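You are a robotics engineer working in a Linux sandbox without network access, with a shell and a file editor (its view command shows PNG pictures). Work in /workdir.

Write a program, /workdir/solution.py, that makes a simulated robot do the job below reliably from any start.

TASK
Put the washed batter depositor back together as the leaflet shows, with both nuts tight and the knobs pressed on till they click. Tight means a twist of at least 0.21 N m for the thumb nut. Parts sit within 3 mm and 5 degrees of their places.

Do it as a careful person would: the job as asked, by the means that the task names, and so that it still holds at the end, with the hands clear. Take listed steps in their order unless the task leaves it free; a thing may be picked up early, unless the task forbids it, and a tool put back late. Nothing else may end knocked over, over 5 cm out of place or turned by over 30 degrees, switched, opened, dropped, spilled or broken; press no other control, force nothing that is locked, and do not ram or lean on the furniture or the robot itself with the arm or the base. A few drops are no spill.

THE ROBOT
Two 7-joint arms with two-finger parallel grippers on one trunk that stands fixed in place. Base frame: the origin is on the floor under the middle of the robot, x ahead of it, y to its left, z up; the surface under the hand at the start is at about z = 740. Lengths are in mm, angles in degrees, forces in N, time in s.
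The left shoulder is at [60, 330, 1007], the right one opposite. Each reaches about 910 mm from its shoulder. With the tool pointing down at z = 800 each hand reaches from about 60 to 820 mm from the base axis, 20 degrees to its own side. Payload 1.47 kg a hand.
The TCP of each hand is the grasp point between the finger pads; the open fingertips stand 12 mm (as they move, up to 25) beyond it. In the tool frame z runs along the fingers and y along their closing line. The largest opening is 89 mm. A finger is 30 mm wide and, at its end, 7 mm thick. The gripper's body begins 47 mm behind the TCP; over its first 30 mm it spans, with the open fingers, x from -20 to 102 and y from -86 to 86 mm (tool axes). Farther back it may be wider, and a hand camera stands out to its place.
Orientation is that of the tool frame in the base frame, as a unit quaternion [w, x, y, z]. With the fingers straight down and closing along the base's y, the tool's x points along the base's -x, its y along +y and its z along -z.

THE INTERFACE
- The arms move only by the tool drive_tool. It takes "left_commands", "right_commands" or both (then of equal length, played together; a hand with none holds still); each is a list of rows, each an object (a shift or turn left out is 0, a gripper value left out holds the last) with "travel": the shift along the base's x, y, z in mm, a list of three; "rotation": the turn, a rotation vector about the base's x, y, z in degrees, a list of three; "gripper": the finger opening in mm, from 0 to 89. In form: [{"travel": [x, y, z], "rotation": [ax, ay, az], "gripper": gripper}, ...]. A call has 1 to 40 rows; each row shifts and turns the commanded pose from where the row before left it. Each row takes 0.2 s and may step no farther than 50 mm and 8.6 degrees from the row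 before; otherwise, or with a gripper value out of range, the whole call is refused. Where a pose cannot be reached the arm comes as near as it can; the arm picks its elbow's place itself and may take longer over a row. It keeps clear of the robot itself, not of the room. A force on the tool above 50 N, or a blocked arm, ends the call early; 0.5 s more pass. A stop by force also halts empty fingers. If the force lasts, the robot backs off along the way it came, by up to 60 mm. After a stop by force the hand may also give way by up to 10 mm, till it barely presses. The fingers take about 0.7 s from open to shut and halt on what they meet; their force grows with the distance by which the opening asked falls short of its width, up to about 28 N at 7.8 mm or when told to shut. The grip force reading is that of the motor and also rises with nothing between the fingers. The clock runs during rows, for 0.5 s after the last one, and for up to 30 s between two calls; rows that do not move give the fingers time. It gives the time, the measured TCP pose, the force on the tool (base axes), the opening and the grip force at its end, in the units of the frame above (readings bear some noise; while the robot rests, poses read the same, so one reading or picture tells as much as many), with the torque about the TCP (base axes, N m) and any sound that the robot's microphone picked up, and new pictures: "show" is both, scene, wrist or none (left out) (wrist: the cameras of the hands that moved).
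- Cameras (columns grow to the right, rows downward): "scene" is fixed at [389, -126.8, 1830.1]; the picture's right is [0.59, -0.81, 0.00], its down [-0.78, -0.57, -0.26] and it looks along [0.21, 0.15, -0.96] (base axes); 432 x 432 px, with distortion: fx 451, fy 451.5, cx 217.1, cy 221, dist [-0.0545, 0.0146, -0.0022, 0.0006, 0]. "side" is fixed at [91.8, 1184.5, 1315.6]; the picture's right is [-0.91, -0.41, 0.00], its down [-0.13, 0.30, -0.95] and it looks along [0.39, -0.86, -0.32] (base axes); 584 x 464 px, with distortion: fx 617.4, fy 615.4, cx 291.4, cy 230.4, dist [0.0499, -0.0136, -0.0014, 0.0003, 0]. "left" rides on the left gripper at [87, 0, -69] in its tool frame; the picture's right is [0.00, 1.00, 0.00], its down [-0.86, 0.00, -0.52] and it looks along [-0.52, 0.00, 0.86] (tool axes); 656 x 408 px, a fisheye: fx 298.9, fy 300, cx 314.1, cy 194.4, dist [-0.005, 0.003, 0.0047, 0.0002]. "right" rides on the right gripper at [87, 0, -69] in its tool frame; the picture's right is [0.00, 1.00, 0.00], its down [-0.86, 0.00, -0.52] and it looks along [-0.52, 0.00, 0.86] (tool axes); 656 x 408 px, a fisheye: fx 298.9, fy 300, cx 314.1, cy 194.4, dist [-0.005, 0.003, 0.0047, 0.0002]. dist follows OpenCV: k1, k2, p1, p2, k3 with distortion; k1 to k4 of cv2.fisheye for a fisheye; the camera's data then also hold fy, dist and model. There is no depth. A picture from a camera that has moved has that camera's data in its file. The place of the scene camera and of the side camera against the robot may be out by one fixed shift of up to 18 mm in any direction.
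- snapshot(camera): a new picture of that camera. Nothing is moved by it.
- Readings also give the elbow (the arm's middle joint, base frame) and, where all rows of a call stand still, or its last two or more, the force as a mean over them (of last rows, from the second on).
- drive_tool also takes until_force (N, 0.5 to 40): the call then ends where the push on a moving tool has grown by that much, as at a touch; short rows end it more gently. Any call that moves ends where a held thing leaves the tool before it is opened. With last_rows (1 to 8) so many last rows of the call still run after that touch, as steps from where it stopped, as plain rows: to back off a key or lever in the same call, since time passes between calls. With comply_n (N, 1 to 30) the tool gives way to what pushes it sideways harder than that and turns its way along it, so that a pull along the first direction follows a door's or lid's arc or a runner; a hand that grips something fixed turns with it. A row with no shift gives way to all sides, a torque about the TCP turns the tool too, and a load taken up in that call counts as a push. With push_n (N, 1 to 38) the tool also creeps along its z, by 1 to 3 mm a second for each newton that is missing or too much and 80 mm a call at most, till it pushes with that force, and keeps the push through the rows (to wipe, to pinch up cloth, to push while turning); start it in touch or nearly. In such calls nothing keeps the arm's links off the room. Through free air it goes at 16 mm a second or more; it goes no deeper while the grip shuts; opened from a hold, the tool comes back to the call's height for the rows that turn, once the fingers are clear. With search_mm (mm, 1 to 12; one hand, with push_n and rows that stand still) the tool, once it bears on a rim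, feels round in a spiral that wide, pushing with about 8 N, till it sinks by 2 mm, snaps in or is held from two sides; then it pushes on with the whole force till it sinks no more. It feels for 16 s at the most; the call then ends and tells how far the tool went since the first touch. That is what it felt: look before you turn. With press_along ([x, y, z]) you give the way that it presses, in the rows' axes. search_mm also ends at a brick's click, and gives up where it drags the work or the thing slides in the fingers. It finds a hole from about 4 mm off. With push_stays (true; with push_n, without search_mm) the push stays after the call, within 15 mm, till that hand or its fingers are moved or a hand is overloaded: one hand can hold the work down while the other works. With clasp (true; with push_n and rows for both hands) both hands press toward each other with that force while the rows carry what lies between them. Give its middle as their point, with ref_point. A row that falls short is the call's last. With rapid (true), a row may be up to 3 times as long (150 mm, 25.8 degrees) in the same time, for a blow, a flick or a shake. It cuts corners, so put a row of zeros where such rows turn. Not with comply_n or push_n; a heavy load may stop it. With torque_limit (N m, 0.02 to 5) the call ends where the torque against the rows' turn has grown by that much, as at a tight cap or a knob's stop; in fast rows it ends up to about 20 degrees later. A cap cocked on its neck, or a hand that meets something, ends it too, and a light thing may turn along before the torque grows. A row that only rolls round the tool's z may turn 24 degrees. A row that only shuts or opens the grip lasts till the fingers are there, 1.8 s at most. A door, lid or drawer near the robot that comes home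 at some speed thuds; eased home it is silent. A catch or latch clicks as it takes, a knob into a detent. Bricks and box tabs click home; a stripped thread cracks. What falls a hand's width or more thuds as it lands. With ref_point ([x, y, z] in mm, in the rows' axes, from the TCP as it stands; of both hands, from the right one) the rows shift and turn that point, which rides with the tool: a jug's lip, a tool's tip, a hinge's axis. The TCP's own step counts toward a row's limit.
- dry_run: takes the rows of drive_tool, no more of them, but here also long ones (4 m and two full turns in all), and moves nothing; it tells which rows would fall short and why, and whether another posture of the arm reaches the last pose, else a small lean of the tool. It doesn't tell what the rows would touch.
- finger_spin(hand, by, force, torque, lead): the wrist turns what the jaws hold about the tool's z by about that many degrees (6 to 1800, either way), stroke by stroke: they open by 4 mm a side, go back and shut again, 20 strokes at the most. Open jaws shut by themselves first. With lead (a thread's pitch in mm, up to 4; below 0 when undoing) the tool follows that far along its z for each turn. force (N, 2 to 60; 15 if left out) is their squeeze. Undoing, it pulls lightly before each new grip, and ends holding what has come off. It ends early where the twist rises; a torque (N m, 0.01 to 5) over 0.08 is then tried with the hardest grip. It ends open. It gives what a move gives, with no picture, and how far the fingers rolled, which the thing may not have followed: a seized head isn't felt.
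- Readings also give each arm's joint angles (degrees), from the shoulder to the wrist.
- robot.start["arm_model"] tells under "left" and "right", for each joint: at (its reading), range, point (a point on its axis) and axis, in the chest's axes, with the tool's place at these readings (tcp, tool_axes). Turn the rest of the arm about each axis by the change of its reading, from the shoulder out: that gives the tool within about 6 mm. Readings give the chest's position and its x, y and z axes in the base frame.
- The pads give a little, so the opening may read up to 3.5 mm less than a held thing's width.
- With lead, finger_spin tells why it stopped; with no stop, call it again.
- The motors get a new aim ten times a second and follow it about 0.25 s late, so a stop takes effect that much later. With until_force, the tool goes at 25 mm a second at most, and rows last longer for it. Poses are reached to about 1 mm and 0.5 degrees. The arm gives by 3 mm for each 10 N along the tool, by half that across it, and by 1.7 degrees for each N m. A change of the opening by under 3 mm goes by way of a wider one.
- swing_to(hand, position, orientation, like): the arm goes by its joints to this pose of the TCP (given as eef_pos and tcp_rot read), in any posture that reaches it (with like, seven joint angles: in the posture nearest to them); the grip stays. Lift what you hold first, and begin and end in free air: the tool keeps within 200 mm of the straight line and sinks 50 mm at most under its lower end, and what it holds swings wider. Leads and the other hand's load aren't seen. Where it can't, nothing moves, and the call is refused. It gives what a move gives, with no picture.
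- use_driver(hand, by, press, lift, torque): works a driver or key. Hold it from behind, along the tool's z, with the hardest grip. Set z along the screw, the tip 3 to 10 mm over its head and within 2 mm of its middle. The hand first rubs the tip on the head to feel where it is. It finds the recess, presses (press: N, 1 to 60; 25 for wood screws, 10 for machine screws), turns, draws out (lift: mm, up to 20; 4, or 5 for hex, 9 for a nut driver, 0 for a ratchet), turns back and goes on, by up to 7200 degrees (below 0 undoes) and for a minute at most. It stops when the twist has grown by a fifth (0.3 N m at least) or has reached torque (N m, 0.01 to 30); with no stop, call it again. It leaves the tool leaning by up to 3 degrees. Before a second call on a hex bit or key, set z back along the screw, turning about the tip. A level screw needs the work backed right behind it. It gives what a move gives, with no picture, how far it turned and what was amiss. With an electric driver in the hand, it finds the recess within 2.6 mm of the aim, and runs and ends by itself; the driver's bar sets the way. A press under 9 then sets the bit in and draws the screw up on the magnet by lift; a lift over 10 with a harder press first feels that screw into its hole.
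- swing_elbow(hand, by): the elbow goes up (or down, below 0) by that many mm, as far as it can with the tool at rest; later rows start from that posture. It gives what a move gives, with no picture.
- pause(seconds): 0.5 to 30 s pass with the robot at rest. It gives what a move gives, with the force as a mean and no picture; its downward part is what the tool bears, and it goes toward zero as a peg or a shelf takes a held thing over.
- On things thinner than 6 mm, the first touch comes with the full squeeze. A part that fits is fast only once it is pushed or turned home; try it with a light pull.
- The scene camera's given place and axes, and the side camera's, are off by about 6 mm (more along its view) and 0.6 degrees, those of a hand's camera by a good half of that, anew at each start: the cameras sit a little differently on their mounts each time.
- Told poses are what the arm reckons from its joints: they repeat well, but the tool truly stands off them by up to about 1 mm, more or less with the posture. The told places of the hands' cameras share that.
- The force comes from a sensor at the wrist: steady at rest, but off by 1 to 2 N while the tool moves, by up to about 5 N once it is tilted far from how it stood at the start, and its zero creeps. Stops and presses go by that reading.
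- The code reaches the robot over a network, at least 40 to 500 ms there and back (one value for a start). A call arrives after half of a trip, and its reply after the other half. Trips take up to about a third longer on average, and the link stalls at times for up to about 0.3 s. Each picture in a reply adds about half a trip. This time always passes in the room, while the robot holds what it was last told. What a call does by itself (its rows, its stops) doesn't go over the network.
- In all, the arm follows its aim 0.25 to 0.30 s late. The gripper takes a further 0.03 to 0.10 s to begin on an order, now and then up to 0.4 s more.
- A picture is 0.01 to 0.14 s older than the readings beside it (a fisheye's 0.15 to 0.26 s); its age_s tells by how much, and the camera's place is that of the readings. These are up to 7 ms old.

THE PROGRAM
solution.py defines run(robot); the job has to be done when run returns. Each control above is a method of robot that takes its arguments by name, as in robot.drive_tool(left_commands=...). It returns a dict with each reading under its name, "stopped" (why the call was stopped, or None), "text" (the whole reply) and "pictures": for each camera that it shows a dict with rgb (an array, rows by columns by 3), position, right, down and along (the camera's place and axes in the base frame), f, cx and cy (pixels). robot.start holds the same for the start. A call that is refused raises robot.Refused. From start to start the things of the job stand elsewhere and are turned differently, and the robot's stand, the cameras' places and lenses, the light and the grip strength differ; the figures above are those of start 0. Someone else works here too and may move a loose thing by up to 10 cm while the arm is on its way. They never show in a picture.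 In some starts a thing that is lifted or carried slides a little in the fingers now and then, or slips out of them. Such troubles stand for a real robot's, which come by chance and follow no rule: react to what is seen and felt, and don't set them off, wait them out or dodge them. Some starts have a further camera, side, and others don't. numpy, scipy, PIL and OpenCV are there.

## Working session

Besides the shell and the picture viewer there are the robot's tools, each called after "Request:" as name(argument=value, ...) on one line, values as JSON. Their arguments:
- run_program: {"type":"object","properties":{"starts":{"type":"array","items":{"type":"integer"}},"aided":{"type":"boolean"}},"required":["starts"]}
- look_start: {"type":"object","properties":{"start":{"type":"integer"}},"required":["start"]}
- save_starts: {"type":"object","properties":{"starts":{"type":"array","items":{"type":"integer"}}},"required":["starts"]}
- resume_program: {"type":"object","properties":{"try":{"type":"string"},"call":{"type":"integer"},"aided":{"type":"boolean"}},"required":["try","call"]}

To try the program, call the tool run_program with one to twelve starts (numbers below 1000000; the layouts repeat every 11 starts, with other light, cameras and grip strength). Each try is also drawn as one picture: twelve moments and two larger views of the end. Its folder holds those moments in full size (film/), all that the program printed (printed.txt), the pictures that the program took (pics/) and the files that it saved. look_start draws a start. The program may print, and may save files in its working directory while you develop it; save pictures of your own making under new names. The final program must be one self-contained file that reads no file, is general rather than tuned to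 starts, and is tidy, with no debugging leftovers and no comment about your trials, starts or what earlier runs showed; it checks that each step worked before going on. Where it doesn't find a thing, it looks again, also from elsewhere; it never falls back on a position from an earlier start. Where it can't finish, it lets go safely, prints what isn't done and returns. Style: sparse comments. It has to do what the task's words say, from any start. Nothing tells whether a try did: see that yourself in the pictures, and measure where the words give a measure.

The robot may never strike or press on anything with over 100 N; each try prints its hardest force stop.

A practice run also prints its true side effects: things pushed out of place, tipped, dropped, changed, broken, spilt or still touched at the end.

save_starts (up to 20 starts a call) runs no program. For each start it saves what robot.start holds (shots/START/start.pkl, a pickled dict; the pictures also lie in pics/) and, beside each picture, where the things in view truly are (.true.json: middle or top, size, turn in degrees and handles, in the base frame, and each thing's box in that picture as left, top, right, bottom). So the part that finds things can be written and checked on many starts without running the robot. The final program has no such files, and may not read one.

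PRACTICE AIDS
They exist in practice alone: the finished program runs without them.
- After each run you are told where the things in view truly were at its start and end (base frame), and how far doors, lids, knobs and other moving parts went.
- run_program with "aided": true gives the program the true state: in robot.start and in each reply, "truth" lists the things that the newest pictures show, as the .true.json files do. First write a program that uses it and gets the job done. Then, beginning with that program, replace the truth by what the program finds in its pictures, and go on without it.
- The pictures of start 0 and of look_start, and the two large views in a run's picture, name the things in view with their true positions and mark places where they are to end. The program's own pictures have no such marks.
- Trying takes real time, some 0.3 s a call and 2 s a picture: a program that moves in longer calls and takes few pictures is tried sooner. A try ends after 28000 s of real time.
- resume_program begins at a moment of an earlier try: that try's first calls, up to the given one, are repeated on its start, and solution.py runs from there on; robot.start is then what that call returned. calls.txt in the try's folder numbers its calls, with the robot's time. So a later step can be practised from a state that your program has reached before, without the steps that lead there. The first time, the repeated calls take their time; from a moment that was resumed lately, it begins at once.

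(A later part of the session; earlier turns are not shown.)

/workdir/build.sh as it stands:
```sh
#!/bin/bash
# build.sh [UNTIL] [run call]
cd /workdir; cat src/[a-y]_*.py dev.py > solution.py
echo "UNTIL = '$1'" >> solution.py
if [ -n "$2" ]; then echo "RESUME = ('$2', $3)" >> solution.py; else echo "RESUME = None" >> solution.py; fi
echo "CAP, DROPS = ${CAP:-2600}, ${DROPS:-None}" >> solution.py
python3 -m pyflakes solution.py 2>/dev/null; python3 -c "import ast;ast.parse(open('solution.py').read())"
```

View /workdir/runs/031_start122/film.png

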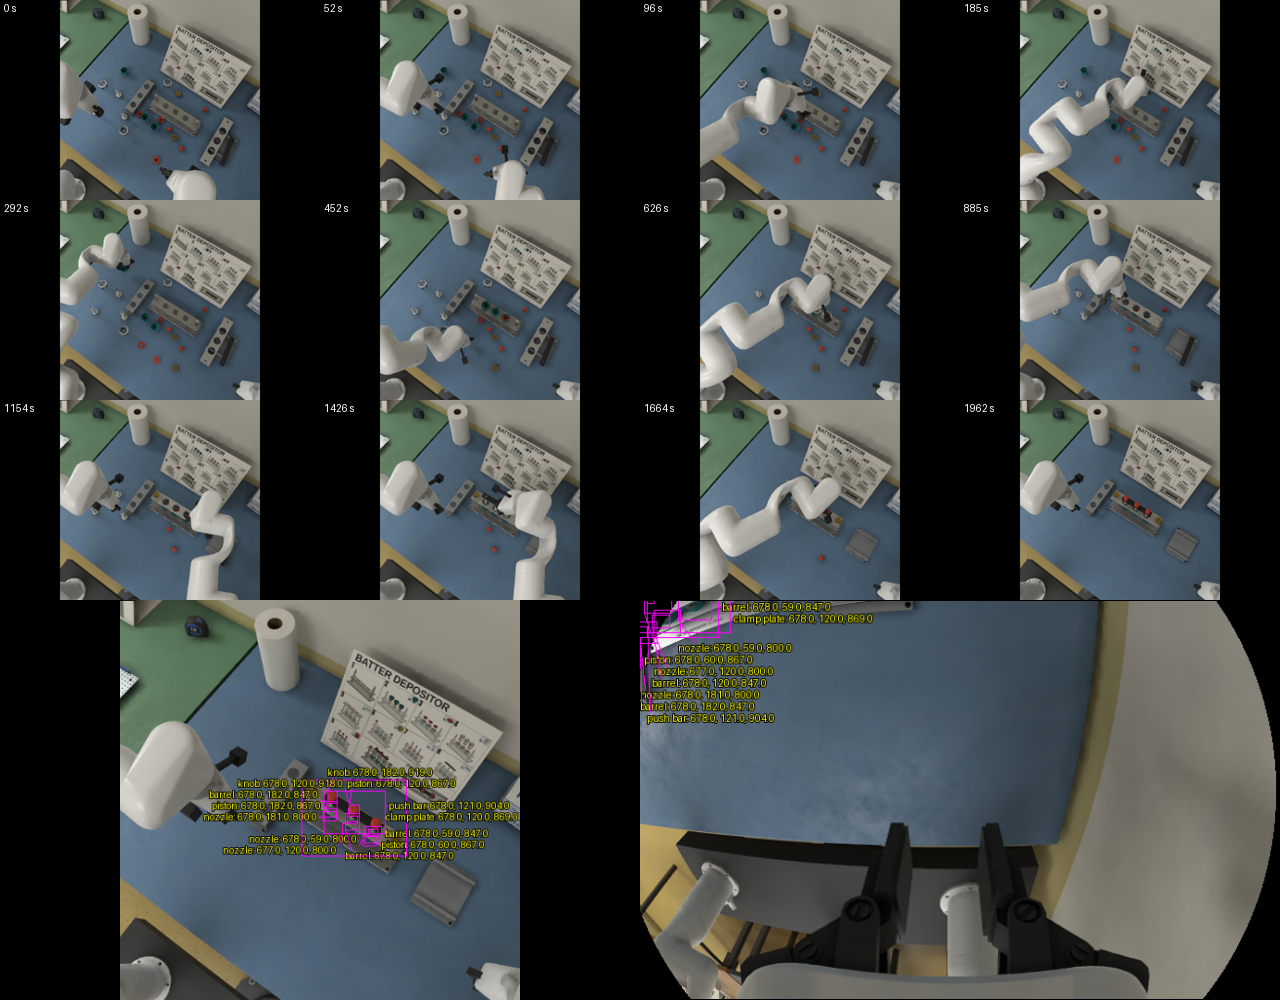

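```bash
cd /workdir && ls runs/031_start116/pics | tail -6; ls runs/031_start116/pics | wc -l; python3 - <<'E'
import glob,cv2,numpy as np
ims=[]
for s in range(116,126):
    f=sorted(glob.glob(f'runs/031_start{s}/film/*.png'))[-1]
    im=cv2.imread(f); print(f,im.shape)
    im=cv2.resize(im[90:390,90:400],None,fx=1.25,fy=1.25,interpolation=cv2.INTER_CUBIC)
    cv2.putText(im,str(s),(5,20),0,0.7,(255,255,255),2); ims.append(im)
ims+= [np.zeros_like(ims[0])]*2
cv2.imwrite('v/end031.png',np.vstack([np.hstack(ims[i:i+4]) for i in (0,4,8)]))
E
```

```text
671_right.json
671_right.png
676_right.json
676_right.png
686_right.json
686_right.png
254
runs/031_start116/film/11_1663s.png (400, 640, 3)
runs/031_start117/film/11_1515s.png (400, 640, 3)
runs/031_start118/film/11_1630s.png (400, 640, 3)
runs/031_start119/film/11_2187s.png (400, 640, 3)
runs/031_start120/film/11_1496s.png (400, 640, 3)
runs/031_start121/film/11_1471s.png (400, 640, 3)
runs/031_start122/film/11_1962s.png (400, 640, 3)
runs/031_start123/film/11_1535s.png (400, 640, 3)
runs/031_start124/film/11_1443s.png (400, 640, 3)
runs/031_start125/film/11_1809s.png (400, 640, 3)
```

View /workdir/v/end031.png

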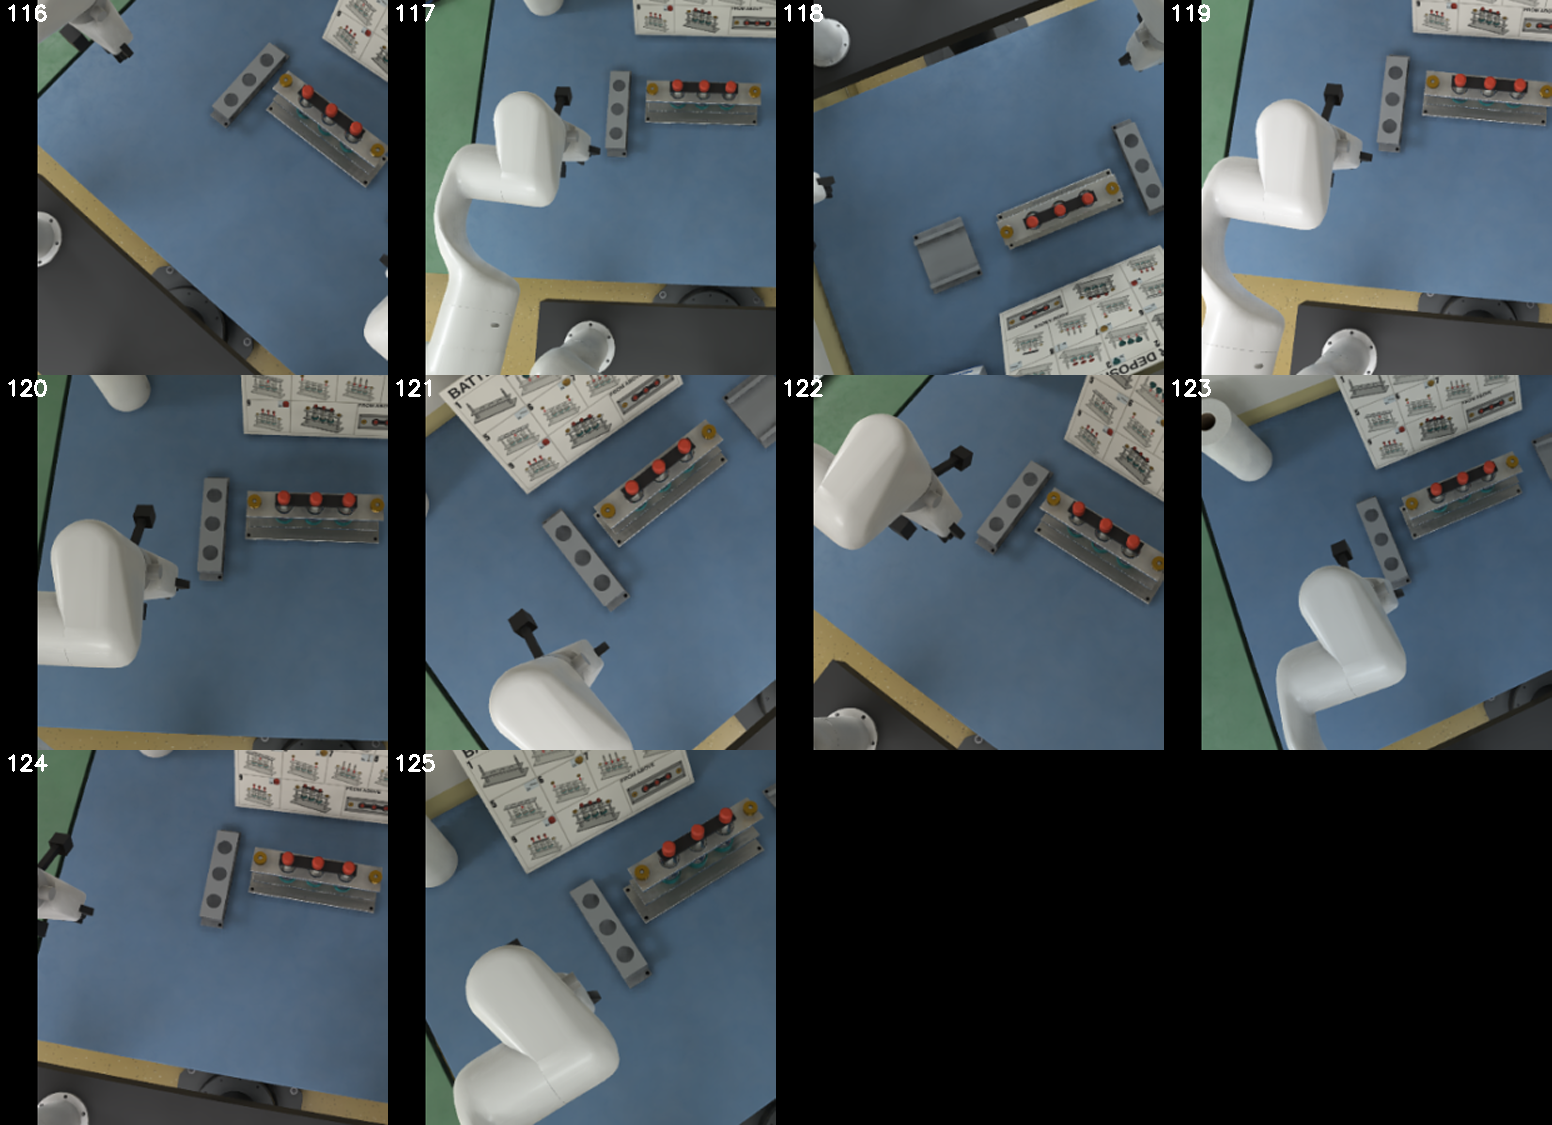

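```bash
cd /workdir && cat dev.py && cat w35.py && cat S B C && ./build.sh none && tail -3 solution.py
```

```text
# ---- dev harness
import pickle as _pk, sys as _sys, traceback as _tb, time as _tm
class _Rec:
    def __init__(s, robot):
        s.r, s.start, s.Refused, s.n, s.f = robot, robot.start, robot.Refused, 0, open('rec.pkl', 'wb')
        s.keep('start', {}, robot.start)
    def keep(s, name, kw, r):
        if isinstance(r, dict):
            r = dict(r); r['pictures'] = {c: dict(p, rgb=cv2.imencode('.png', p['rgb'], [cv2.IMWRITE_PNG_COMPRESSION, 1])[1]) for c, p in (r.get('pictures') or {}).items()}
        _pk.dump((name, kw, r), s.f); s.f.flush()
    job, fate = None, (None, 0)
    def inject(s, kw):
        job = s.job
        if job and job.last['clock'] > CAP: raise SystemExit
        if not (DROPS and job and job.load and len(kw) == 1): return False
        rows = list(kw.values())[0]
        if len(rows) < 8: return False
        key = (id(job.load.part), job.load.part.T.tobytes())
        if s.fate[0] != key:
            rng = np.random.default_rng(int(abs(job.load.part.T[:3, 3].sum()) * 1000))
            drops = job.load.part.__dict__.get('drops', 0)
            p = DROPS.get(job.load.part.kind, 0) * (s.count.get(job.load.part.kind, 0) < 1) * (not job.load.part.fallen)
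            s.fate = (key, int(rng.uniform(0.1, 1) * len(rows)) if rng.random() < p else -1)
        k = s.fate[1]
        if k < 0: return False
        s.fate = (key, -1); s.count[job.load.part.kind] = s.count.get(job.load.part.kind, 0) + 1
        arm = job.busy; rows[:] = (rows + [{}] * 4)[:k + 3] + [{}, dict(gripper=arm.opening)]; rows[:] = rows[:40]; k = len(rows) - 5
        rows[k] = dict(rows[k], gripper=min(arm.width + 12, 89)); rows[-1] = dict(gripper=arm.opening)
        log('DROP', job.load.part.kind, k)
        return True
    count = {}
    def __getattr__(s, name):
        def call(**kw):
            s.n += 1
            fake = name == 'drive_tool' and s.inject(kw)
            try:
                r = getattr(s.r, name)(**kw)
                if fake: r = dict(r, stopped='INJECTED: the held thing left the tool')
            except s.Refused as e:
                s.keep(name, kw, str(e)); log('REFUSED', name, e); raise
            s.keep(name, kw, r)
            h = kw.get('hand') or ('left' if 'left_commands' in kw else 'right')
            if h + '_eef_pos' in r:
                rows = kw.get(h + '_commands') or []
                extra = [l for l in r['text'].split('\n') if l and not l.startswith(('left', 'right', 'chest', 'clock'))]
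                o = {k: v for k, v in kw.items() if not k.endswith('commands') and k not in ('hand', 'position', 'orientation', 'like')}
                log('   ', name[:5], h[0], len(rows), o or '', r[h + '_eef_pos'], 'F', r[h + '_wrist_force'], 'w', r[h + '_width'], r[h + '_grasp_force'], 'E', int(r[h + '_elbow'][1]), r['stopped'] or '', extra or '')
            return r
        return call
_LOG = [None, None]
def log(*a):
    if _LOG[0] is None: _LOG[0] = open('log.txt', 'w')
    with np.printoptions(precision=2, suppress=True, linewidth=200):
        print(_LOG[1].n if _LOG[1] else 0, *[round(float(x), 2) if isinstance(x, (float, np.floating)) else x for x in a], file=_LOG[0]); _LOG[0].flush()
def recorded(robot):
    _LOG[1] = _Rec(robot); return _LOG[1]

_STOP = [None]
def _dump(o):
    d = dict(o.__dict__)
    for k in ('robot', 'last'): d.pop(k, None)
    return d
def checkpoint(job, kind):
    import types
    arms = [{k: v for k, v in a.__dict__.items() if k not in ('robot', 'job')} for a in job.arms]
    room = {k: v for k, v in job.room.__dict__.items() if k not in ('voxels', 'parts')}
    parts = [{k: v for k, v in p.__dict__.items() if k not in ('shape', 'spec')} for p in job.room.parts]
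    rest = {k: v for k, v in job.__dict__.items() if k not in ('robot', 'last', 'arms', 'room', 'views', 'load', 'busy')}
    views = [dict(w.__dict__, plain=None, image=np.uint8(np.clip(w.image * 80, 0, 255))) for w in job.views]
    import gzip
    n = _LOG[1].n
    _pk.dump((arms, room, parts, rest, job.arms.index(job.busy) if job.busy else None, job.robot.start['arm_model']), gzip.open('state_%d.pkl' % n, 'wb', 1))
    if not _STOP[0] or _STOP[0] != [id(w) for w in job.views]:
        _STOP[0] = [id(w) for w in job.views]; _pk.dump(views, gzip.open('views_%d.pkl' % n, 'wb', 1))
    log('CHECKPOINT', kind, len(job.room.open_slots(kind)), job.last['clock'])
    if UNTIL == kind: raise SystemExit
def restore(robot, run, n):
    import gzip, glob
    arms, room, parts, rest, busy, model = _pk.load(gzip.open('/workdir/runs/%s/state_%d.pkl' % (run, n)))
    job = Job.__new__(Job); job.__dict__.update(rest); job.robot = robot; job.last = robot.start; job.load = None; job.__dict__.setdefault('shaken', False); job.__dict__.setdefault('vain_searches', 0)
    robot.start.setdefault('arm_model', model)
    job.arms = tuple(Arm.__new__(Arm) for a in arms)
    for a, d in zip(job.arms, arms): a.__dict__.update(d); a.robot = robot; a.job = job
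    job.room = Room(room['frame']); job.room.__dict__.update(room)
    for d in parts:
        p = Part(d['kind'], d['T']); p.__dict__.update(d); job.room.parts.append(p)
    job.busy = None if busy is None else job.arms[busy]
    k = max(m for m in (int(f.split('_')[-1][:-4]) for f in glob.glob('/workdir/runs/%s/views_*.pkl' % run)) if m <= n)
    job.views = []
    for d in _pk.load(gzip.open('/workdir/runs/%s/views_%d.pkl' % (run, k))):
        w = View.__new__(View); w.__dict__.update(d); w.image = np.float32(w.image) / 80; w.plain = None; job.views.append(w)
    return job
def run(robot):
    robot = recorded(robot); t0 = _tm.process_time()
    try:
        if RESUME:
            robot.n = RESUME[1]; job = restore(robot, *RESUME)
        else:
            job = Job(robot); job.survey()
        robot.job = job
        try: job.assemble()
        except Trouble as trouble: log('GAVE UP', trouble, job.left_undone()); print('GAVE UP', trouble)
        job.persist(job.withdraw)
    except SystemExit: log('exit')
    except Exception: log(_tb.format_exc()); print(_tb.format_exc()[-100:])
    log('cpu', _tm.process_time() - t0)
from off import *
for run in sys.argv[1:]:
    R=records(run)
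    for n,(name,kw,r) in enumerate(R):
        if 'torque_limit' in kw and 'push_n' not in kw:
            h='left' if 'left_commands' in kw else 'right'
            print(run,n,h,[R[k][2][h+'_torque'][2] for k in range(n-3,n+2)],r['stopped'][:20] if r['stopped'] else None, round(r[h+'_joint angles'][6]-R[n-1][2][h+'_joint angles'][6],1))
#!/bin/bash
# S runprefix: one line per run with its troubles
for r in runs/$1*; do echo "== $r $(tail -1 $r/log.txt)"; awk '/CHECKPOINT/{k=$3} /DROP/{printf "%s:DROP-%s ",$1,$3} /TROUBLE/{$2="";s=$0; sub(/^[0-9]+ +/,"",s); if (s!=last || NR-ln>200) printf "%s:%s[%s] ",$1,k,substr(s,1,22); else printf "+"; last=s; ln=NR} /leant/{printf "%s:LEANT ",$1} /REFUSED|Error|GAVE/{printf "%s ",substr($0,1,50)} END{print ""}' $r/log.txt | cut -c1-${2:-700}; done
#!/bin/bash
# B run from to: brief lines
./C $1 $2 $3 | grep -v "^[0-9]*     " | sed -e 's/np.float64//g; s/array//g' | tr -s ' ' | cut -c1-${4:-150}
#!/bin/bash
# C run from to: all lines for calls from..to
r=$(ls -d runs/$1* | tail -1)
awk -v a=$2 -v b=${3:-99999} '$1+0>=a && $1+0<=b' $r/log.txt | sed -e 's/the force on the tool changed by as much as was asked; the commanded pose now lies on the row.s line, as far along as the tool got/TOUCH/g' -e 's/\["stopped in row[^"]*TOUCH"\]//' | cut -c1-330
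UNTIL = 'none'
RESUME = None
CAP, DROPS = 2600, None
```

Request:
run_program(starts=[119,122,126,127,128,129,130,131,132,133], aided=true)

```text
start 119: the program ran to its end; ended at 1506 s after 657 calls; force stops 0; side effects: none; picture: runs/032_start119/film.png
truly, at the start (base frame, mm): nozzle middle [525.0, 83.0, 760.0], turned 42.0 degrees; seal ring middle [522.0, 366.0, 743.0], turned -40.0 degrees; barrel middle [479.0, 277.0, 772.0], turned -76.0 degrees; piston middle [761.0, 457.0, 792.0], turned 49.0 degrees; nozzle middle [536.0, 199.0, 762.0], turned 71.0 degrees; seal ring middle [784.0, 42.0, 743.0], turned 45.0 degrees; barrel middle [609.0, 537.0, 772.0], turned 141.0 degrees; piston middle [783.0, 343.0, 792.0], turned -40.0 degrees; nozzle middle [597.0, 417.0, 762.0], turned 118.0 degrees; seal ring middle [513.0, 108.0, 743.0], turned 29.0 degrees; barrel middle [685.0, 410.0, 772.0], turned -40.0 degrees; piston middle [730.0, 513.0, 792.0], turned -165.0 degrees; clamp plate middle [678.0, -192.0, 760.0], turned 0.0 degrees; push bar middle [678.0, -266.0, 760.0], turned -4.0 degrees; knob middle [588.0, 102.0, 750.0], turned 58.0 degrees; knob middle [594.0, 40.0, 750.0], turned -57.0 degrees
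truly, at the end (base frame, mm): nozzle middle [678.0, 9.0, 800.0], turned 20.0 degrees; seal ring middle [678.0, 9.0, 812.0], turned -19.0 degrees; barrel middle [678.0, 133.0, 847.0], turned -85.0 degrees; piston middle [679.0, 9.0, 867.0], turned 4.0 degrees; nozzle middle [678.0, 71.0, 800.0], turned 56.0 degrees; barrel middle [679.0, 9.0, 847.0], turned 178.0 degrees; piston middle [678.0, 133.0, 867.0], turned -138.0 degrees; nozzle middle [678.0, 133.0, 800.0], turned 103.0 degrees; seal ring middle [678.0, 134.0, 812.0], turned 31.0 degrees; barrel middle [678.0, 71.0, 847.0], turned -85.0 degrees; piston middle [679.0, 71.0, 867.0], turned 135.0 degrees; clamp plate middle [678.0, 71.0, 869.0], turned 90.0 degrees; push bar middle [678.0, 71.0, 904.0], turned 90.0 degrees; knob middle [679.0, 71.0, 918.0], turned 73.0 degrees; knob middle [679.0, 9.0, 918.0], turned -170.0 degrees; knob middle [678.0, 133.0, 918.0], turned 112.0 degrees

start 122: the program ran to its end; ended at 1724 s after 771 calls; force stops 0; side effects: none; picture: runs/032_start122/film.png
truly, at the start (base frame, mm): nozzle middle [736.0, 509.0, 762.0], turned -55.0 degrees; seal ring middle [422.0, 70.0, 743.0], turned -41.0 degrees; barrel middle [808.0, 253.0, 772.0], turned -72.0 degrees; piston middle [514.0, 345.0, 792.0], turned -22.0 degrees; nozzle middle [557.0, 172.0, 762.0], turned -91.0 degrees; seal ring middle [614.0, 169.0, 743.0], turned 118.0 degrees; barrel middle [595.0, 559.0, 772.0], turned 148.0 degrees; piston middle [601.0, 452.0, 792.0], turned 102.0 degrees; nozzle middle [572.0, 243.0, 762.0], turned 39.0 degrees; seal ring middle [576.0, 288.0, 743.0], turned -164.0 degrees; barrel middle [449.0, 294.0, 772.0], turned 9.0 degrees;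 piston middle [445.0, 500.0, 792.0], turned -28.0 degrees; clamp plate middle [678.0, -142.0, 760.0], turned 0.0 degrees; push bar middle [660.0, -212.0, 760.0], turned 6.0 degrees; knob middle [593.0, 104.0, 750.0], turned -117.0 degrees; knob middle [542.0, -7.0, 750.0], turned -172.0 degrees
truly, at the end (base frame, mm): nozzle middle [678.0, 58.0, 800.0], turned -175.0 degrees; seal ring middle [677.0, 58.0, 812.0], turned -54.0 degrees; barrel middle [678.0, 58.0, 847.0], turned -161.0 degrees; piston middle [677.0, 182.0, 867.0], turned -38.0 degrees; nozzle middle [677.0, 120.0, 800.0], turned -77.0 degrees; seal ring middle [677.0, 182.0, 812.0], turned 17.0 degrees; barrel middle [677.0, 182.0, 847.0], turned -97.0 degrees; piston middle [676.0, 120.0, 867.0], turned 34.0 degrees; nozzle middle [678.0, 182.0, 800.0], turned 39.0 degrees; seal ring middle [677.0, 120.0, 812.0], turned -7.0 degrees; barrel middle [677.0, 120.0, 847.0], turned -21.0 degrees; piston middle [677.0, 58.0, 867.0], turned 1.0 degrees; clamp plate middle [677.0, 120.0, 869.0], turned 90.0 degrees; push bar middle [677.0, 121.0, 904.0], turned 90.0 degrees; knob middle [677.0, 182.0, 918.0], turned -94.0 degrees; knob middle [676.0, 120.0, 918.0], turned 83.0 degrees
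A ring is not fitted yet: it slipped from the fingers.
A barrel is not fitted yet: it has moved.
A barrel is not fitted yet: it slipped from the fingers.
A plate is not fitted yet: it slipped from the fingers.
A nut is not fitted yet: it slipped from the fingers.

start 126: the program ran to its end; ended at 1643 s after 672 calls; force stops 0; side effects: none; picture: runs/032_start126/film.png
truly, at the start (base frame, mm): nozzle middle [615.0, 232.0, 762.0], turned 73.0 degrees; seal ring middle [788.0, 28.0, 743.0], turned -160.0 degrees; barrel middle [536.0, 135.0, 772.0], turned 66.0 degrees; piston middle [446.0, 245.0, 792.0], turned 101.0 degrees; nozzle middle [761.0, 104.0, 762.0], turned -167.0 degrees; seal ring middle [777.0, 265.0, 743.0], turned 145.0 degrees; barrel middle [537.0, 254.0, 772.0], turned 84.0 degrees; piston middle [651.0, 478.0, 792.0], turned -56.0 degrees; nozzle middle [754.0, 251.0, 762.0], turned 139.0 degrees; seal ring middle [568.0, 421.0, 743.0], turned -85.0 degrees; barrel middle [664.0, 616.0, 772.0], turned 91.0 degrees; piston middle [822.0, 411.0, 792.0], turned -31.0 degrees; clamp plate middle [678.0, -142.0, 760.0], turned 0.0 degrees; push bar middle [658.0, -207.0, 760.0], turned 1.0 degrees; knob middle [449.0, 149.0, 750.0], turned 175.0 degrees; knob middle [598.0, -64.0, 750.0], turned -50.0 degrees
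truly, at the end (base frame, mm): nozzle middle [679.0, 58.0, 800.0], turned -40.0 degrees; barrel middle [679.0, 120.0, 847.0], turned 59.0 degrees; piston middle [679.0, 120.0, 867.0], turned 93.0 degrees; nozzle middle [679.0, 182.0, 800.0], turned -70.0 degrees; seal ring middle [679.0, 59.0, 812.0], turned 62.0 degrees; barrel middle [679.0, 182.0, 847.0], turned 83.0 degrees; piston middle [679.0, 183.0, 867.0], turned -86.0 degrees; nozzle middle [679.0, 120.0, 800.0], turned -4.0 degrees; seal ring middle [679.0, 182.0, 812.0], turned -105.0 degrees; barrel middle [679.0, 59.0, 847.0], turned 122.0 degrees; piston middle [679.0, 59.0, 867.0], turned -109.0 degrees; clamp plate middle [678.0, 121.0, 869.0], turned 90.0 degrees; push bar middle [679.0, 121.0, 904.0], turned 90.0 degrees; knob middle [679.0, 120.0, 918.0], turned 48.0 degrees; knob middle [679.0, 183.0, 918.0], turned -65.0 degrees; knob middle [679.0, 59.0, 918.0], turned -36.0 degrees
A nozzle is not fitted yet: it has moved.

start 127: the program ran to its end; ended at 1441 s after 616 calls; force stops 0; side effects: none; picture: runs/032_start127/film.png
truly, at the start (base frame, mm): nozzle middle [476.0, 123.0, 762.0], turned 135.0 degrees; seal ring middle [742.0, -88.0, 743.0], turned 90.0 degrees; barrel middle [775.0, 324.0, 772.0], turned 118.0 degrees; piston middle [695.0, 330.0, 792.0], turned -175.0 degrees; nozzle middle [566.0, -18.0, 762.0], turned 59.0 degrees; seal ring middle [583.0, 288.0, 743.0], turned 72.0 degrees; barrel middle [700.0, 394.0, 772.0], turned 99.0 degrees; piston middle [613.0, 482.0, 792.0], turned 148.0 degrees; nozzle middle [627.0, 360.0, 762.0], turned 111.0 degrees; seal ring middle [516.0, 224.0, 743.0], turned 89.0 degrees; barrel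 middle [835.0, 187.0, 772.0], turned -159.0 degrees; piston middle [481.0, 295.0, 792.0], turned 116.0 degrees; clamp plate middle [678.0, -292.0, 760.0], turned 0.0 degrees; push bar middle [678.0, -359.0, 760.0], turned -2.0 degrees; knob middle [778.0, -217.0, 750.0], turned 29.0 degrees; knob middle [828.0, -131.0, 750.0], turned -141.0 degrees
truly, at the end (base frame, mm): nozzle middle [678.0, 32.0, 800.0], turned 135.0 degrees; seal ring middle [677.0, -92.0, 812.0], turned 7.0 degrees; barrel middle [678.0, -29.0, 847.0], turned 88.0 degrees; piston middle [678.0, 32.0, 867.0], turned -143.0 degrees; nozzle middle [678.0, -92.0, 800.0], turned 41.0 degrees; seal ring middle [677.0, -29.0, 812.0], turned 51.0 degrees; barrel middle [678.0, 32.0, 847.0], turned 91.0 degrees; piston middle [678.0, -29.0, 867.0], turned 110.0 degrees; nozzle middle [678.0, -29.0, 800.0], turned 29.0 degrees; seal ring middle [678.0, 33.0, 812.0], turned 59.0 degrees; barrel middle [678.0, -93.0, 847.0], turned 156.0 degrees; piston middle [678.0, -92.0, 867.0], turned 147.0 degrees; clamp plate middle [678.0, -30.0, 869.0], turned 90.0 degrees; push bar middle [678.0, -30.0, 904.0], turned 90.0 degrees; knob middle [678.0, -29.0, 918.0], turned -31.0 degrees; knob middle [678.0, 32.0, 918.0], turned -171.0 degrees
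A nozzle is not fitted yet: it has moved.

start 128: the program ran to its end; ended at 1579 s after 648 calls; force stops 0; side effects: none; picture: runs/032_start128/film.png
truly, at the start (base frame, mm): nozzle middle [454.0, 30.0, 762.0], turned 110.0 degrees; seal ring middle [541.0, -89.0, 743.0], turned 19.0 degrees; barrel middle [520.0, 174.0, 772.0], turned 133.0 degrees; piston middle [564.0, 540.0, 792.0], turned 38.0 degrees; nozzle middle [599.0, 431.0, 762.0], turned 138.0 degrees; seal ring middle [584.0, 56.0, 743.0], turned 72.0 degrees; barrel middle [387.0, 133.0, 772.0], turned 26.0 degrees; piston middle [782.0, 203.0, 792.0], turned 133.0 degrees; nozzle middle [740.0, 74.0, 762.0], turned 152.0 degrees; seal ring middle [438.0, -134.0, 743.0], turned -40.0 degrees; barrel middle [754.0, 396.0, 772.0], turned -92.0 degrees; piston middle [692.0, 368.0, 792.0], turned 172.0 degrees; clamp plate middle [678.0, -192.0, 760.0], turned 0.0 degrees; push bar middle [677.0, -266.0, 760.0], turned -1.0 degrees; knob middle [791.0, -89.0, 750.0], turned -94.0 degrees; knob middle [470.0, -53.0, 750.0], turned -60.0 degrees
truly, at the end (base frame, mm): nozzle middle [678.0, 71.0, 800.0], turned 95.0 degrees; seal ring middle [678.0, 71.0, 812.0], turned 5.0 degrees; barrel middle [677.0, 70.0, 847.0], turned 51.0 degrees; piston middle [678.0, 71.0, 867.0], turned 61.0 degrees; nozzle middle [677.0, 132.0, 800.0], turned 123.0 degrees; seal ring middle [677.0, 133.0, 812.0], turned 97.0 degrees; barrel middle [677.0, 132.0, 847.0], turned 26.0 degrees; piston middle [678.0, 8.0, 867.0], turned 81.0 degrees; nozzle middle [677.0, 8.0, 800.0], turned 54.0 degrees; seal ring middle [677.0, 8.0, 812.0], turned 53.0 degrees; barrel middle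 [677.0, 8.0, 847.0], turned -137.0 degrees; piston middle [678.0, 132.0, 867.0], turned 74.0 degrees; clamp plate middle [677.0, 71.0, 869.0], turned 90.0 degrees; push bar middle [678.0, 71.0, 904.0], turned 89.0 degrees; knob middle [678.0, 71.0, 918.0], turned -140.0 degrees; knob middle [678.0, 132.0, 918.0], turned 172.0 degrees

start 129: the program ran to its end; ended at 1777 s after 718 calls; force stops 0; side effects: none; picture: runs/032_start129/film.png
truly, at the start (base frame, mm): nozzle middle [523.0, 453.0, 762.0], turned 56.0 degrees; seal ring middle [760.0, 232.0, 743.0], turned -130.0 degrees; barrel middle [451.0, 228.0, 772.0], turned 71.0 degrees; piston middle [785.0, 418.0, 792.0], turned -121.0 degrees; nozzle middle [596.0, 138.0, 762.0], turned 176.0 degrees; seal ring middle [557.0, 203.0, 743.0], turned 118.0 degrees; barrel middle [763.0, 152.0, 772.0], turned -159.0 degrees; piston middle [667.0, 436.0, 792.0], turned 102.0 degrees; nozzle middle [546.0, 69.0, 762.0], turned 71.0 degrees; seal ring middle [568.0, -56.0, 743.0], turned 44.0 degrees; barrel middle [492.0, 361.0, 772.0], turned 48.0 degrees; piston middle [613.0, 549.0, 792.0], turned 5.0 degrees; clamp plate middle [677.0, -197.0, 760.0], turned -1.0 degrees; push bar middle [692.0, -271.0, 760.0], turned -2.0 degrees; knob middle [738.0, -116.0, 750.0], turned 53.0 degrees; knob middle [763.0, 80.0, 750.0], turned 150.0 degrees
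truly, at the end (base frame, mm): nozzle middle [679.0, 133.0, 800.0], turned 33.0 degrees; seal ring middle [679.0, 9.0, 812.0], turned -119.0 degrees; barrel middle [679.0, 9.0, 847.0], turned 146.0 degrees; piston middle [679.0, 9.0, 867.0], turned 157.0 degrees; nozzle middle [678.0, 8.0, 800.0], turned 90.0 degrees; seal ring middle [679.0, 133.0, 812.0], turned 119.0 degrees; barrel middle [678.0, 71.0, 847.0], turned 51.0 degrees; piston middle [679.0, 133.0, 867.0], turned 58.0 degrees; nozzle middle [678.0, 71.0, 800.0], turned 63.0 degrees; seal ring middle [679.0, 71.0, 812.0], turned -39.0 degrees; barrel middle [678.0, 132.0, 847.0], turned 33.0 degrees; piston middle [678.0, 71.0, 867.0], turned 28.0 degrees; clamp plate middle [678.0, 71.0, 869.0], turned 90.0 degrees; push bar middle [679.0, 71.0, 904.0], turned 90.0 degrees; knob middle [678.0, 71.0, 918.0], turned -15.0 degrees; knob middle [679.0, 9.0, 918.0], turned 75.0 degrees
A nozzle is not fitted yet: it has moved.

start 130: the program ran to its end; ended at 1684 s after 688 calls; force stops 0; side effects: none; picture: runs/032_start130/film.png
truly, at the start (base frame, mm): nozzle middle [525.0, 83.0, 760.0], turned 42.0 degrees; seal ring middle [522.0, 366.0, 743.0], turned -40.0 degrees; barrel middle [479.0, 277.0, 772.0], turned -76.0 degrees; piston middle [761.0, 457.0, 792.0], turned 49.0 degrees; nozzle middle [536.0, 199.0, 762.0], turned 71.0 degrees; seal ring middle [784.0, 42.0, 743.0], turned 45.0 degrees; barrel middle [609.0, 537.0, 772.0], turned 141.0 degrees; piston middle [783.0, 343.0, 792.0], turned -40.0 degrees; nozzle middle [597.0, 417.0, 762.0], turned 118.0 degrees; seal ring middle [513.0, 108.0, 743.0], turned 29.0 degrees; barrel middle [685.0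, 410.0, 772.0], turned -40.0 degrees; piston middle [730.0, 513.0, 792.0], turned -165.0 degrees; clamp plate middle [678.0, -192.0, 760.0], turned 0.0 degrees; push bar middle [678.0, -266.0, 760.0], turned -4.0 degrees; knob middle [588.0, 102.0, 750.0], turned 58.0 degrees; knob middle [594.0, 40.0, 750.0], turned -57.0 degrees
truly, at the end (base frame, mm): nozzle middle [677.0, 8.0, 800.0], turned 19.0 degrees; seal ring middle [677.0, 69.0, 812.0], turned -62.0 degrees; barrel middle [677.0, 131.0, 847.0], turned -92.0 degrees; piston middle [678.0, 8.0, 867.0], turned 12.0 degrees; nozzle middle [678.0, 69.0, 800.0], turned 64.0 degrees; seal ring middle [678.0, 132.0, 812.0], turned -81.0 degrees; barrel middle [678.0, 8.0, 847.0], turned 134.0 degrees; piston middle [678.0, 131.0, 867.0], turned -137.0 degrees; nozzle middle [678.0, 131.0, 800.0], turned 104.0 degrees; seal ring middle [678.0, 7.0, 812.0], turned 82.0 degrees; barrel middle [678.0, 69.0, 847.0], turned -85.0 degrees; piston middle [677.0, 69.0, 867.0], turned 134.0 degrees; clamp plate middle [677.0, 70.0, 869.0], turned 90.0 degrees; push bar middle [677.0, 70.0, 904.0], turned 90.0 degrees; knob middle [677.0, 69.0, 918.0], turned 73.0 degrees; knob middle [678.0, 8.0, 918.0], turned -162.0 degrees
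A nozzle is not fitted yet: the arm fell short.
A barrel is not fitted yet: it slipped from the fingers.

start 131: the program ran to its end; ended at 1546 s after 612 calls; force stops 0; side effects: none; picture: runs/032_start131/film.png
truly, at the start (base frame, mm): nozzle middle [734.0, 143.0, 762.0], turned -152.0 degrees; seal ring middle [782.0, 38.0, 743.0], turned 134.0 degrees; barrel middle [576.0, 379.0, 772.0], turned 151.0 degrees; piston middle [423.0, 240.0, 792.0], turned 72.0 degrees; nozzle middle [581.0, 213.0, 762.0], turned -159.0 degrees; seal ring middle [390.0, 371.0, 743.0], turned -40.0 degrees; barrel middle [708.0, 458.0, 772.0], turned 124.0 degrees; piston middle [847.0, 464.0, 792.0], turned 161.0 degrees; nozzle middle [492.0, 237.0, 762.0], turned -135.0 degrees; seal ring middle [505.0, -170.0, 743.0], turned -180.0 degrees; barrel middle [827.0, 214.0, 772.0], turned 35.0 degrees; piston middle [638.0, 499.0, 792.0], turned 82.0 degrees; clamp plate middle [678.0, -192.0, 760.0], turned 0.0 degrees; push bar middle [661.0, -268.0, 760.0], turned 7.0 degrees; knob middle [501.0, -269.0, 750.0], turned 47.0 degrees; knob middle [775.0, -95.0, 750.0], turned -142.0 degrees
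truly, at the end (base frame, mm): nozzle middle [678.0, 8.0, 800.0], turned 141.0 degrees; seal ring middle [679.0, 70.0, 812.0], turned 12.0 degrees; barrel middle [678.0, 132.0, 847.0], turned 128.0 degrees; piston middle [678.0, 70.0, 867.0], turned 132.0 degrees; nozzle middle [678.0, 132.0, 800.0], turned -167.0 degrees; seal ring middle [678.0, 133.0, 812.0], turned -171.0 degrees; barrel middle [678.0, 70.0, 847.0], turned 86.0 degrees; piston middle [679.0, 8.0, 867.0], turned 71.0 degrees; nozzle middle [679.0, 69.0, 800.0], turned 165.0 degrees; seal ring middle [678.0, 9.0, 812.0], turned -126.0 degrees; barrel middle [678.0, 8.0, 847.0], turned -48.0 degrees; piston middle [679.0, 132.0, 867.0], turned 45.0 degrees; clamp plate middle [678.0, 70.0, 869.0], turned 90.0 degrees; push bar middle [679.0, 70.0, 904.0], turned 90.0 degrees; knob middle [679.0, 8.0, 918.0], turned 100.0 degrees; knob middle [678.0, 70.0, 918.0], turned 120.0 degrees

start 132: the program ran to its end; ended at 1518 s after 684 calls; force stops 0; side effects: none; picture: runs/032_start132/film.png
truly, at the start (base frame, mm): nozzle middle [584.0, -50.0, 757.0], turned 10.0 degrees; seal ring middle [436.0, 208.0, 743.0], turned -164.0 degrees; barrel middle [502.0, 320.0, 772.0], turned 96.0 degrees; piston middle [505.0, 390.0, 792.0], turned -132.0 degrees; nozzle middle [537.0, 155.0, 762.0], turned 76.0 degrees; seal ring middle [446.0, -207.0, 743.0], turned 72.0 degrees; barrel middle [655.0, 441.0, 772.0], turned 47.0 degrees; piston middle [612.0, 361.0, 792.0], turned 122.0 degrees; nozzle middle [598.0, 49.0, 762.0], turned 139.0 degrees; seal ring middle [589.0, -5.0, 743.0], turned 10.0 degrees; barrel middle [736.0, 363.0, 772.0], turned -138.0 degrees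; piston middle [770.0, 143.0, 792.0], turned 53.0 degrees; clamp plate middle [678.0, -242.0, 760.0], turned 0.0 degrees; push bar middle [680.0, -315.0, 760.0], turned 6.0 degrees; knob middle [504.0, -138.0, 750.0], turned 168.0 degrees; knob middle [469.0, 96.0, 750.0], turned -28.0 degrees
truly, at the end (base frame, mm): nozzle middle [677.0, 20.0, 800.0], turned 103.0 degrees; seal ring middle [678.0, 83.0, 812.0], turned -46.0 degrees; barrel middle [678.0, -41.0, 847.0], turned 111.0 degrees; piston middle [677.0, 83.0, 867.0], turned -135.0 degrees; nozzle middle [678.0, 82.0, 800.0], turned -51.0 degrees; seal ring middle [677.0, -41.0, 812.0], turned 34.0 degrees; barrel middle [677.0, 20.0, 847.0], turned 81.0 degrees; piston middle [678.0, -42.0, 867.0], turned 85.0 degrees; nozzle middle [678.0, -41.0, 800.0], turned 103.0 degrees; seal ring middle [677.0, 21.0, 812.0], turned -3.0 degrees; barrel middle [678.0, 83.0, 847.0], turned -160.0 degrees; piston middle [678.0, 20.0, 867.0], turned 8.0 degrees; clamp plate middle [678.0, 21.0, 869.0], turned 90.0 degrees; push bar middle [678.0, 20.0, 904.0], turned 90.0 degrees; knob middle [678.0, -42.0, 918.0], turned 78.0 degrees; knob middle [677.0, 83.0, 918.0], turned -81.0 degrees
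A ring is not fitted yet: it slipped from the fingers.

start 133: the program ran to its end; ended at 1551 s after 716 calls; force stops 0; side effects: none; picture: runs/032_start133/film.png
truly, at the start (base frame, mm): nozzle middle [736.0, 509.0, 762.0], turned -55.0 degrees; seal ring middle [422.0, 70.0, 743.0], turned -41.0 degrees; barrel middle [808.0, 253.0, 772.0], turned -72.0 degrees; piston middle [514.0, 345.0, 792.0], turned -22.0 degrees; nozzle middle [557.0, 172.0, 762.0], turned -91.0 degrees; seal ring middle [614.0, 169.0, 743.0], turned 118.0 degrees; barrel middle [595.0, 559.0, 772.0], turned 148.0 degrees; piston middle [601.0, 452.0, 792.0], turned 102.0 degrees; nozzle middle [572.0, 243.0, 762.0], turned 39.0 degrees; seal ring middle [576.0, 288.0, 743.0], turned -164.0 degrees; barrel middle [449.0, 294.0, 772.0], turned 9.0 degrees; piston middle [445.0, 500.0, 792.0], turned -28.0 degrees; clamp plate middle [678.0, -142.0, 760.0], turned 0.0 degrees; push bar middle [660.0, -212.0, 760.0], turned 6.0 degrees; knob middle [593.0, 104.0, 750.0], turned -117.0 degrees; knob middle [542.0, -7.0, 750.0], turned -172.0 degrees
truly, at the end (base frame, mm): nozzle middle [678.0, 58.0, 800.0], turned 133.0 degrees; seal ring middle [678.0, 59.0, 812.0], turned -54.0 degrees; barrel middle [678.0, 58.0, 847.0], turned -161.0 degrees; piston middle [678.0, 181.0, 867.0], turned -142.0 degrees; nozzle middle [677.0, 120.0, 800.0], turned -74.0 degrees; barrel middle [678.0, 120.0, 847.0], turned 114.0 degrees; piston middle [677.0, 58.0, 867.0], turned 86.0 degrees; nozzle middle [679.0, 182.0, 800.0], turned 40.0 degrees; seal ring middle [678.0, 120.0, 812.0], turned -6.0 degrees; barrel middle [678.0, 182.0, 847.0], turned 3.0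 degrees; piston middle [677.0, 120.0, 867.0], turned -133.0 degrees; clamp plate middle [679.0, 121.0, 869.0], turned 90.0 degrees; push bar middle [678.0, 120.0, 904.0], turned 90.0 degrees; knob middle [678.0, 181.0, 918.0], turned -95.0 degrees; knob middle [677.0, 120.0, 918.0], turned 83.0 degrees; knob middle [677.0, 58.0, 918.0], turned 94.0 degrees
```

```bash
cd /workdir && cp final_031.py solution.py && ./S 032 300; python3 w35.py $(cd runs; ls -d 032*); for r in runs/032*; do echo $r $(grep -ci "click\|snap" $r/log.txt); done; grep -i "click\|snap" runs/032_start126/log.txt | cut -c1-250
```

```text
== runs/032_start119 657 cpu 127.75

== runs/032_start122 771 cpu 147.02
255:ring[it slipped from the fi] 317:barrel[it has moved] 334:barrel[it slipped from the fi] 379:LEANT 380:LEANT ++
== runs/032_start126 672 cpu 139.1
95:nozzle[it has moved] 
== runs/032_start127 616 cpu 109.74
122:nozzle[it has moved] 
== runs/032_start128 648 cpu 109.87

== runs/032_start129 718 cpu 125.27
223:nozzle[it has moved] 
== runs/032_start130 688 cpu 130.92
151:nozzle[the arm fell short] 318:barrel[it slipped from the fi] 
== runs/032_start131 612 cpu 104.5

== runs/032_start132 684 cpu 117.3
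257:ring[it slipped from the fi] 
== runs/032_start133 716 cpu 126.44

032_start119 404 left [0.01, 0.01, 0.02, -0.11, 0.01] stopped in row 18 (l -31.1
032_start119 442 right [0.01, 0.01, 0.0, -0.13, 0.0] stopped in row 18 (r 30.9
032_start122 529 left [0.03, 0.02, 0.03, -0.07, 0.03] stopped in row 18 (l -31.4
032_start122 563 left [0.02, 0.03, 0.04, -0.07, 0.02] stopped in row 17 (l -31.2
032_start126 418 right [-0.01, -0.01, 0.0, -0.12, -0.01] stopped in row 6 (ri 10.4
032_start126 478 left [-0.02, -0.01, 0.01, -0.21, -0.01] stopped in row 14 (l -25.1
032_start127 384 right [-0.01, -0.02, -0.04, -0.13, -0.01] stopped in row 14 (r 23.2
032_start127 423 left [0.01, 0.01, 0.01, -0.15, 0.01] stopped in row 17 (l -29.3
032_start128 381 right [0.0, 0.0, 0.0, -0.12, 0.0] stopped in row 16 (r 27.9
032_start128 445 left [-0.03, -0.03, -0.07, -0.18, -0.02] stopped in row 11 (l -18.7
032_start129 485 left [-0.02, -0.03, -0.05, -0.15, -0.03] stopped in row 9 (le -14.2
032_start129 521 right [-0.01, -0.01, -0.01, -0.09, -0.01] stopped in row 8 (ri 13.4
032_start130 457 left [0.01, 0.01, 0.03, 0.0, 0.0] stopped in row 18 (l -30.7
032_start130 490 right [0.02, 0.02, 0.03, -0.14, 0.03] stopped in row 16 (r 29.2
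032_start131 374 right [0.01, 0.0, 0.0, -0.24, 0.0] stopped in row 16 (r 27.7
032_start131 416 left [0.0, 0.0, 0.01, -0.26, 0.0] stopped in row 12 (l -20.6
032_start132 443 right [-0.03, -0.02, 0.0, -0.14, -0.01] stopped in row 8 (ri 13.4
032_start132 477 left [0.0, 0.01, 0.0, -0.08, -0.01] stopped in row 18 (l -31.8
032_start133 471 left [0.0, 0.0, 0.03, -0.06, 0.0] stopped in row 21 (l -36.7
032_start133 511 right [-0.01, -0.01, -0.02, -0.17, -0.01] stopped in row 17 (r 31.6
runs/032_start119 3
runs/032_start122 3
runs/032_start126 3
runs/032_start127 3
runs/032_start128 3
runs/032_start129 3
runs/032_start130 3
runs/032_start131 3
runs/032_start132 3
runs/032_start133 3
614     drive l 15 {'until_force': 6} [678.4, 120.6, 935.2] F [-0.3, 0.7, 0.2] w 24.0 21.6 E 274 stopped in row 15 (left hand): the force on the tool changed by as much as was asked; the commanded pose now lies on the row's line, as far along as the 
639     drive l 16 {'until_force': 6} [679.1, 183.2, 935.3] F [-0.1, 0.9, 0.3] w 24.0 20.6 E 295 stopped in row 16 (left hand): the force on the tool changed by as much as was asked; the commanded pose now lies on the row's line, as far along as the 
667     drive l 16 {'until_force': 6} [681.2, 54.3, 936.0] F [-0.1, 0.6, 0.4] w 24.0 21.2 E 252 stopped in row 16 (left hand): the force on the tool changed by as much as was asked; the commanded pose now lies on the row's line, as far along as the t
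```

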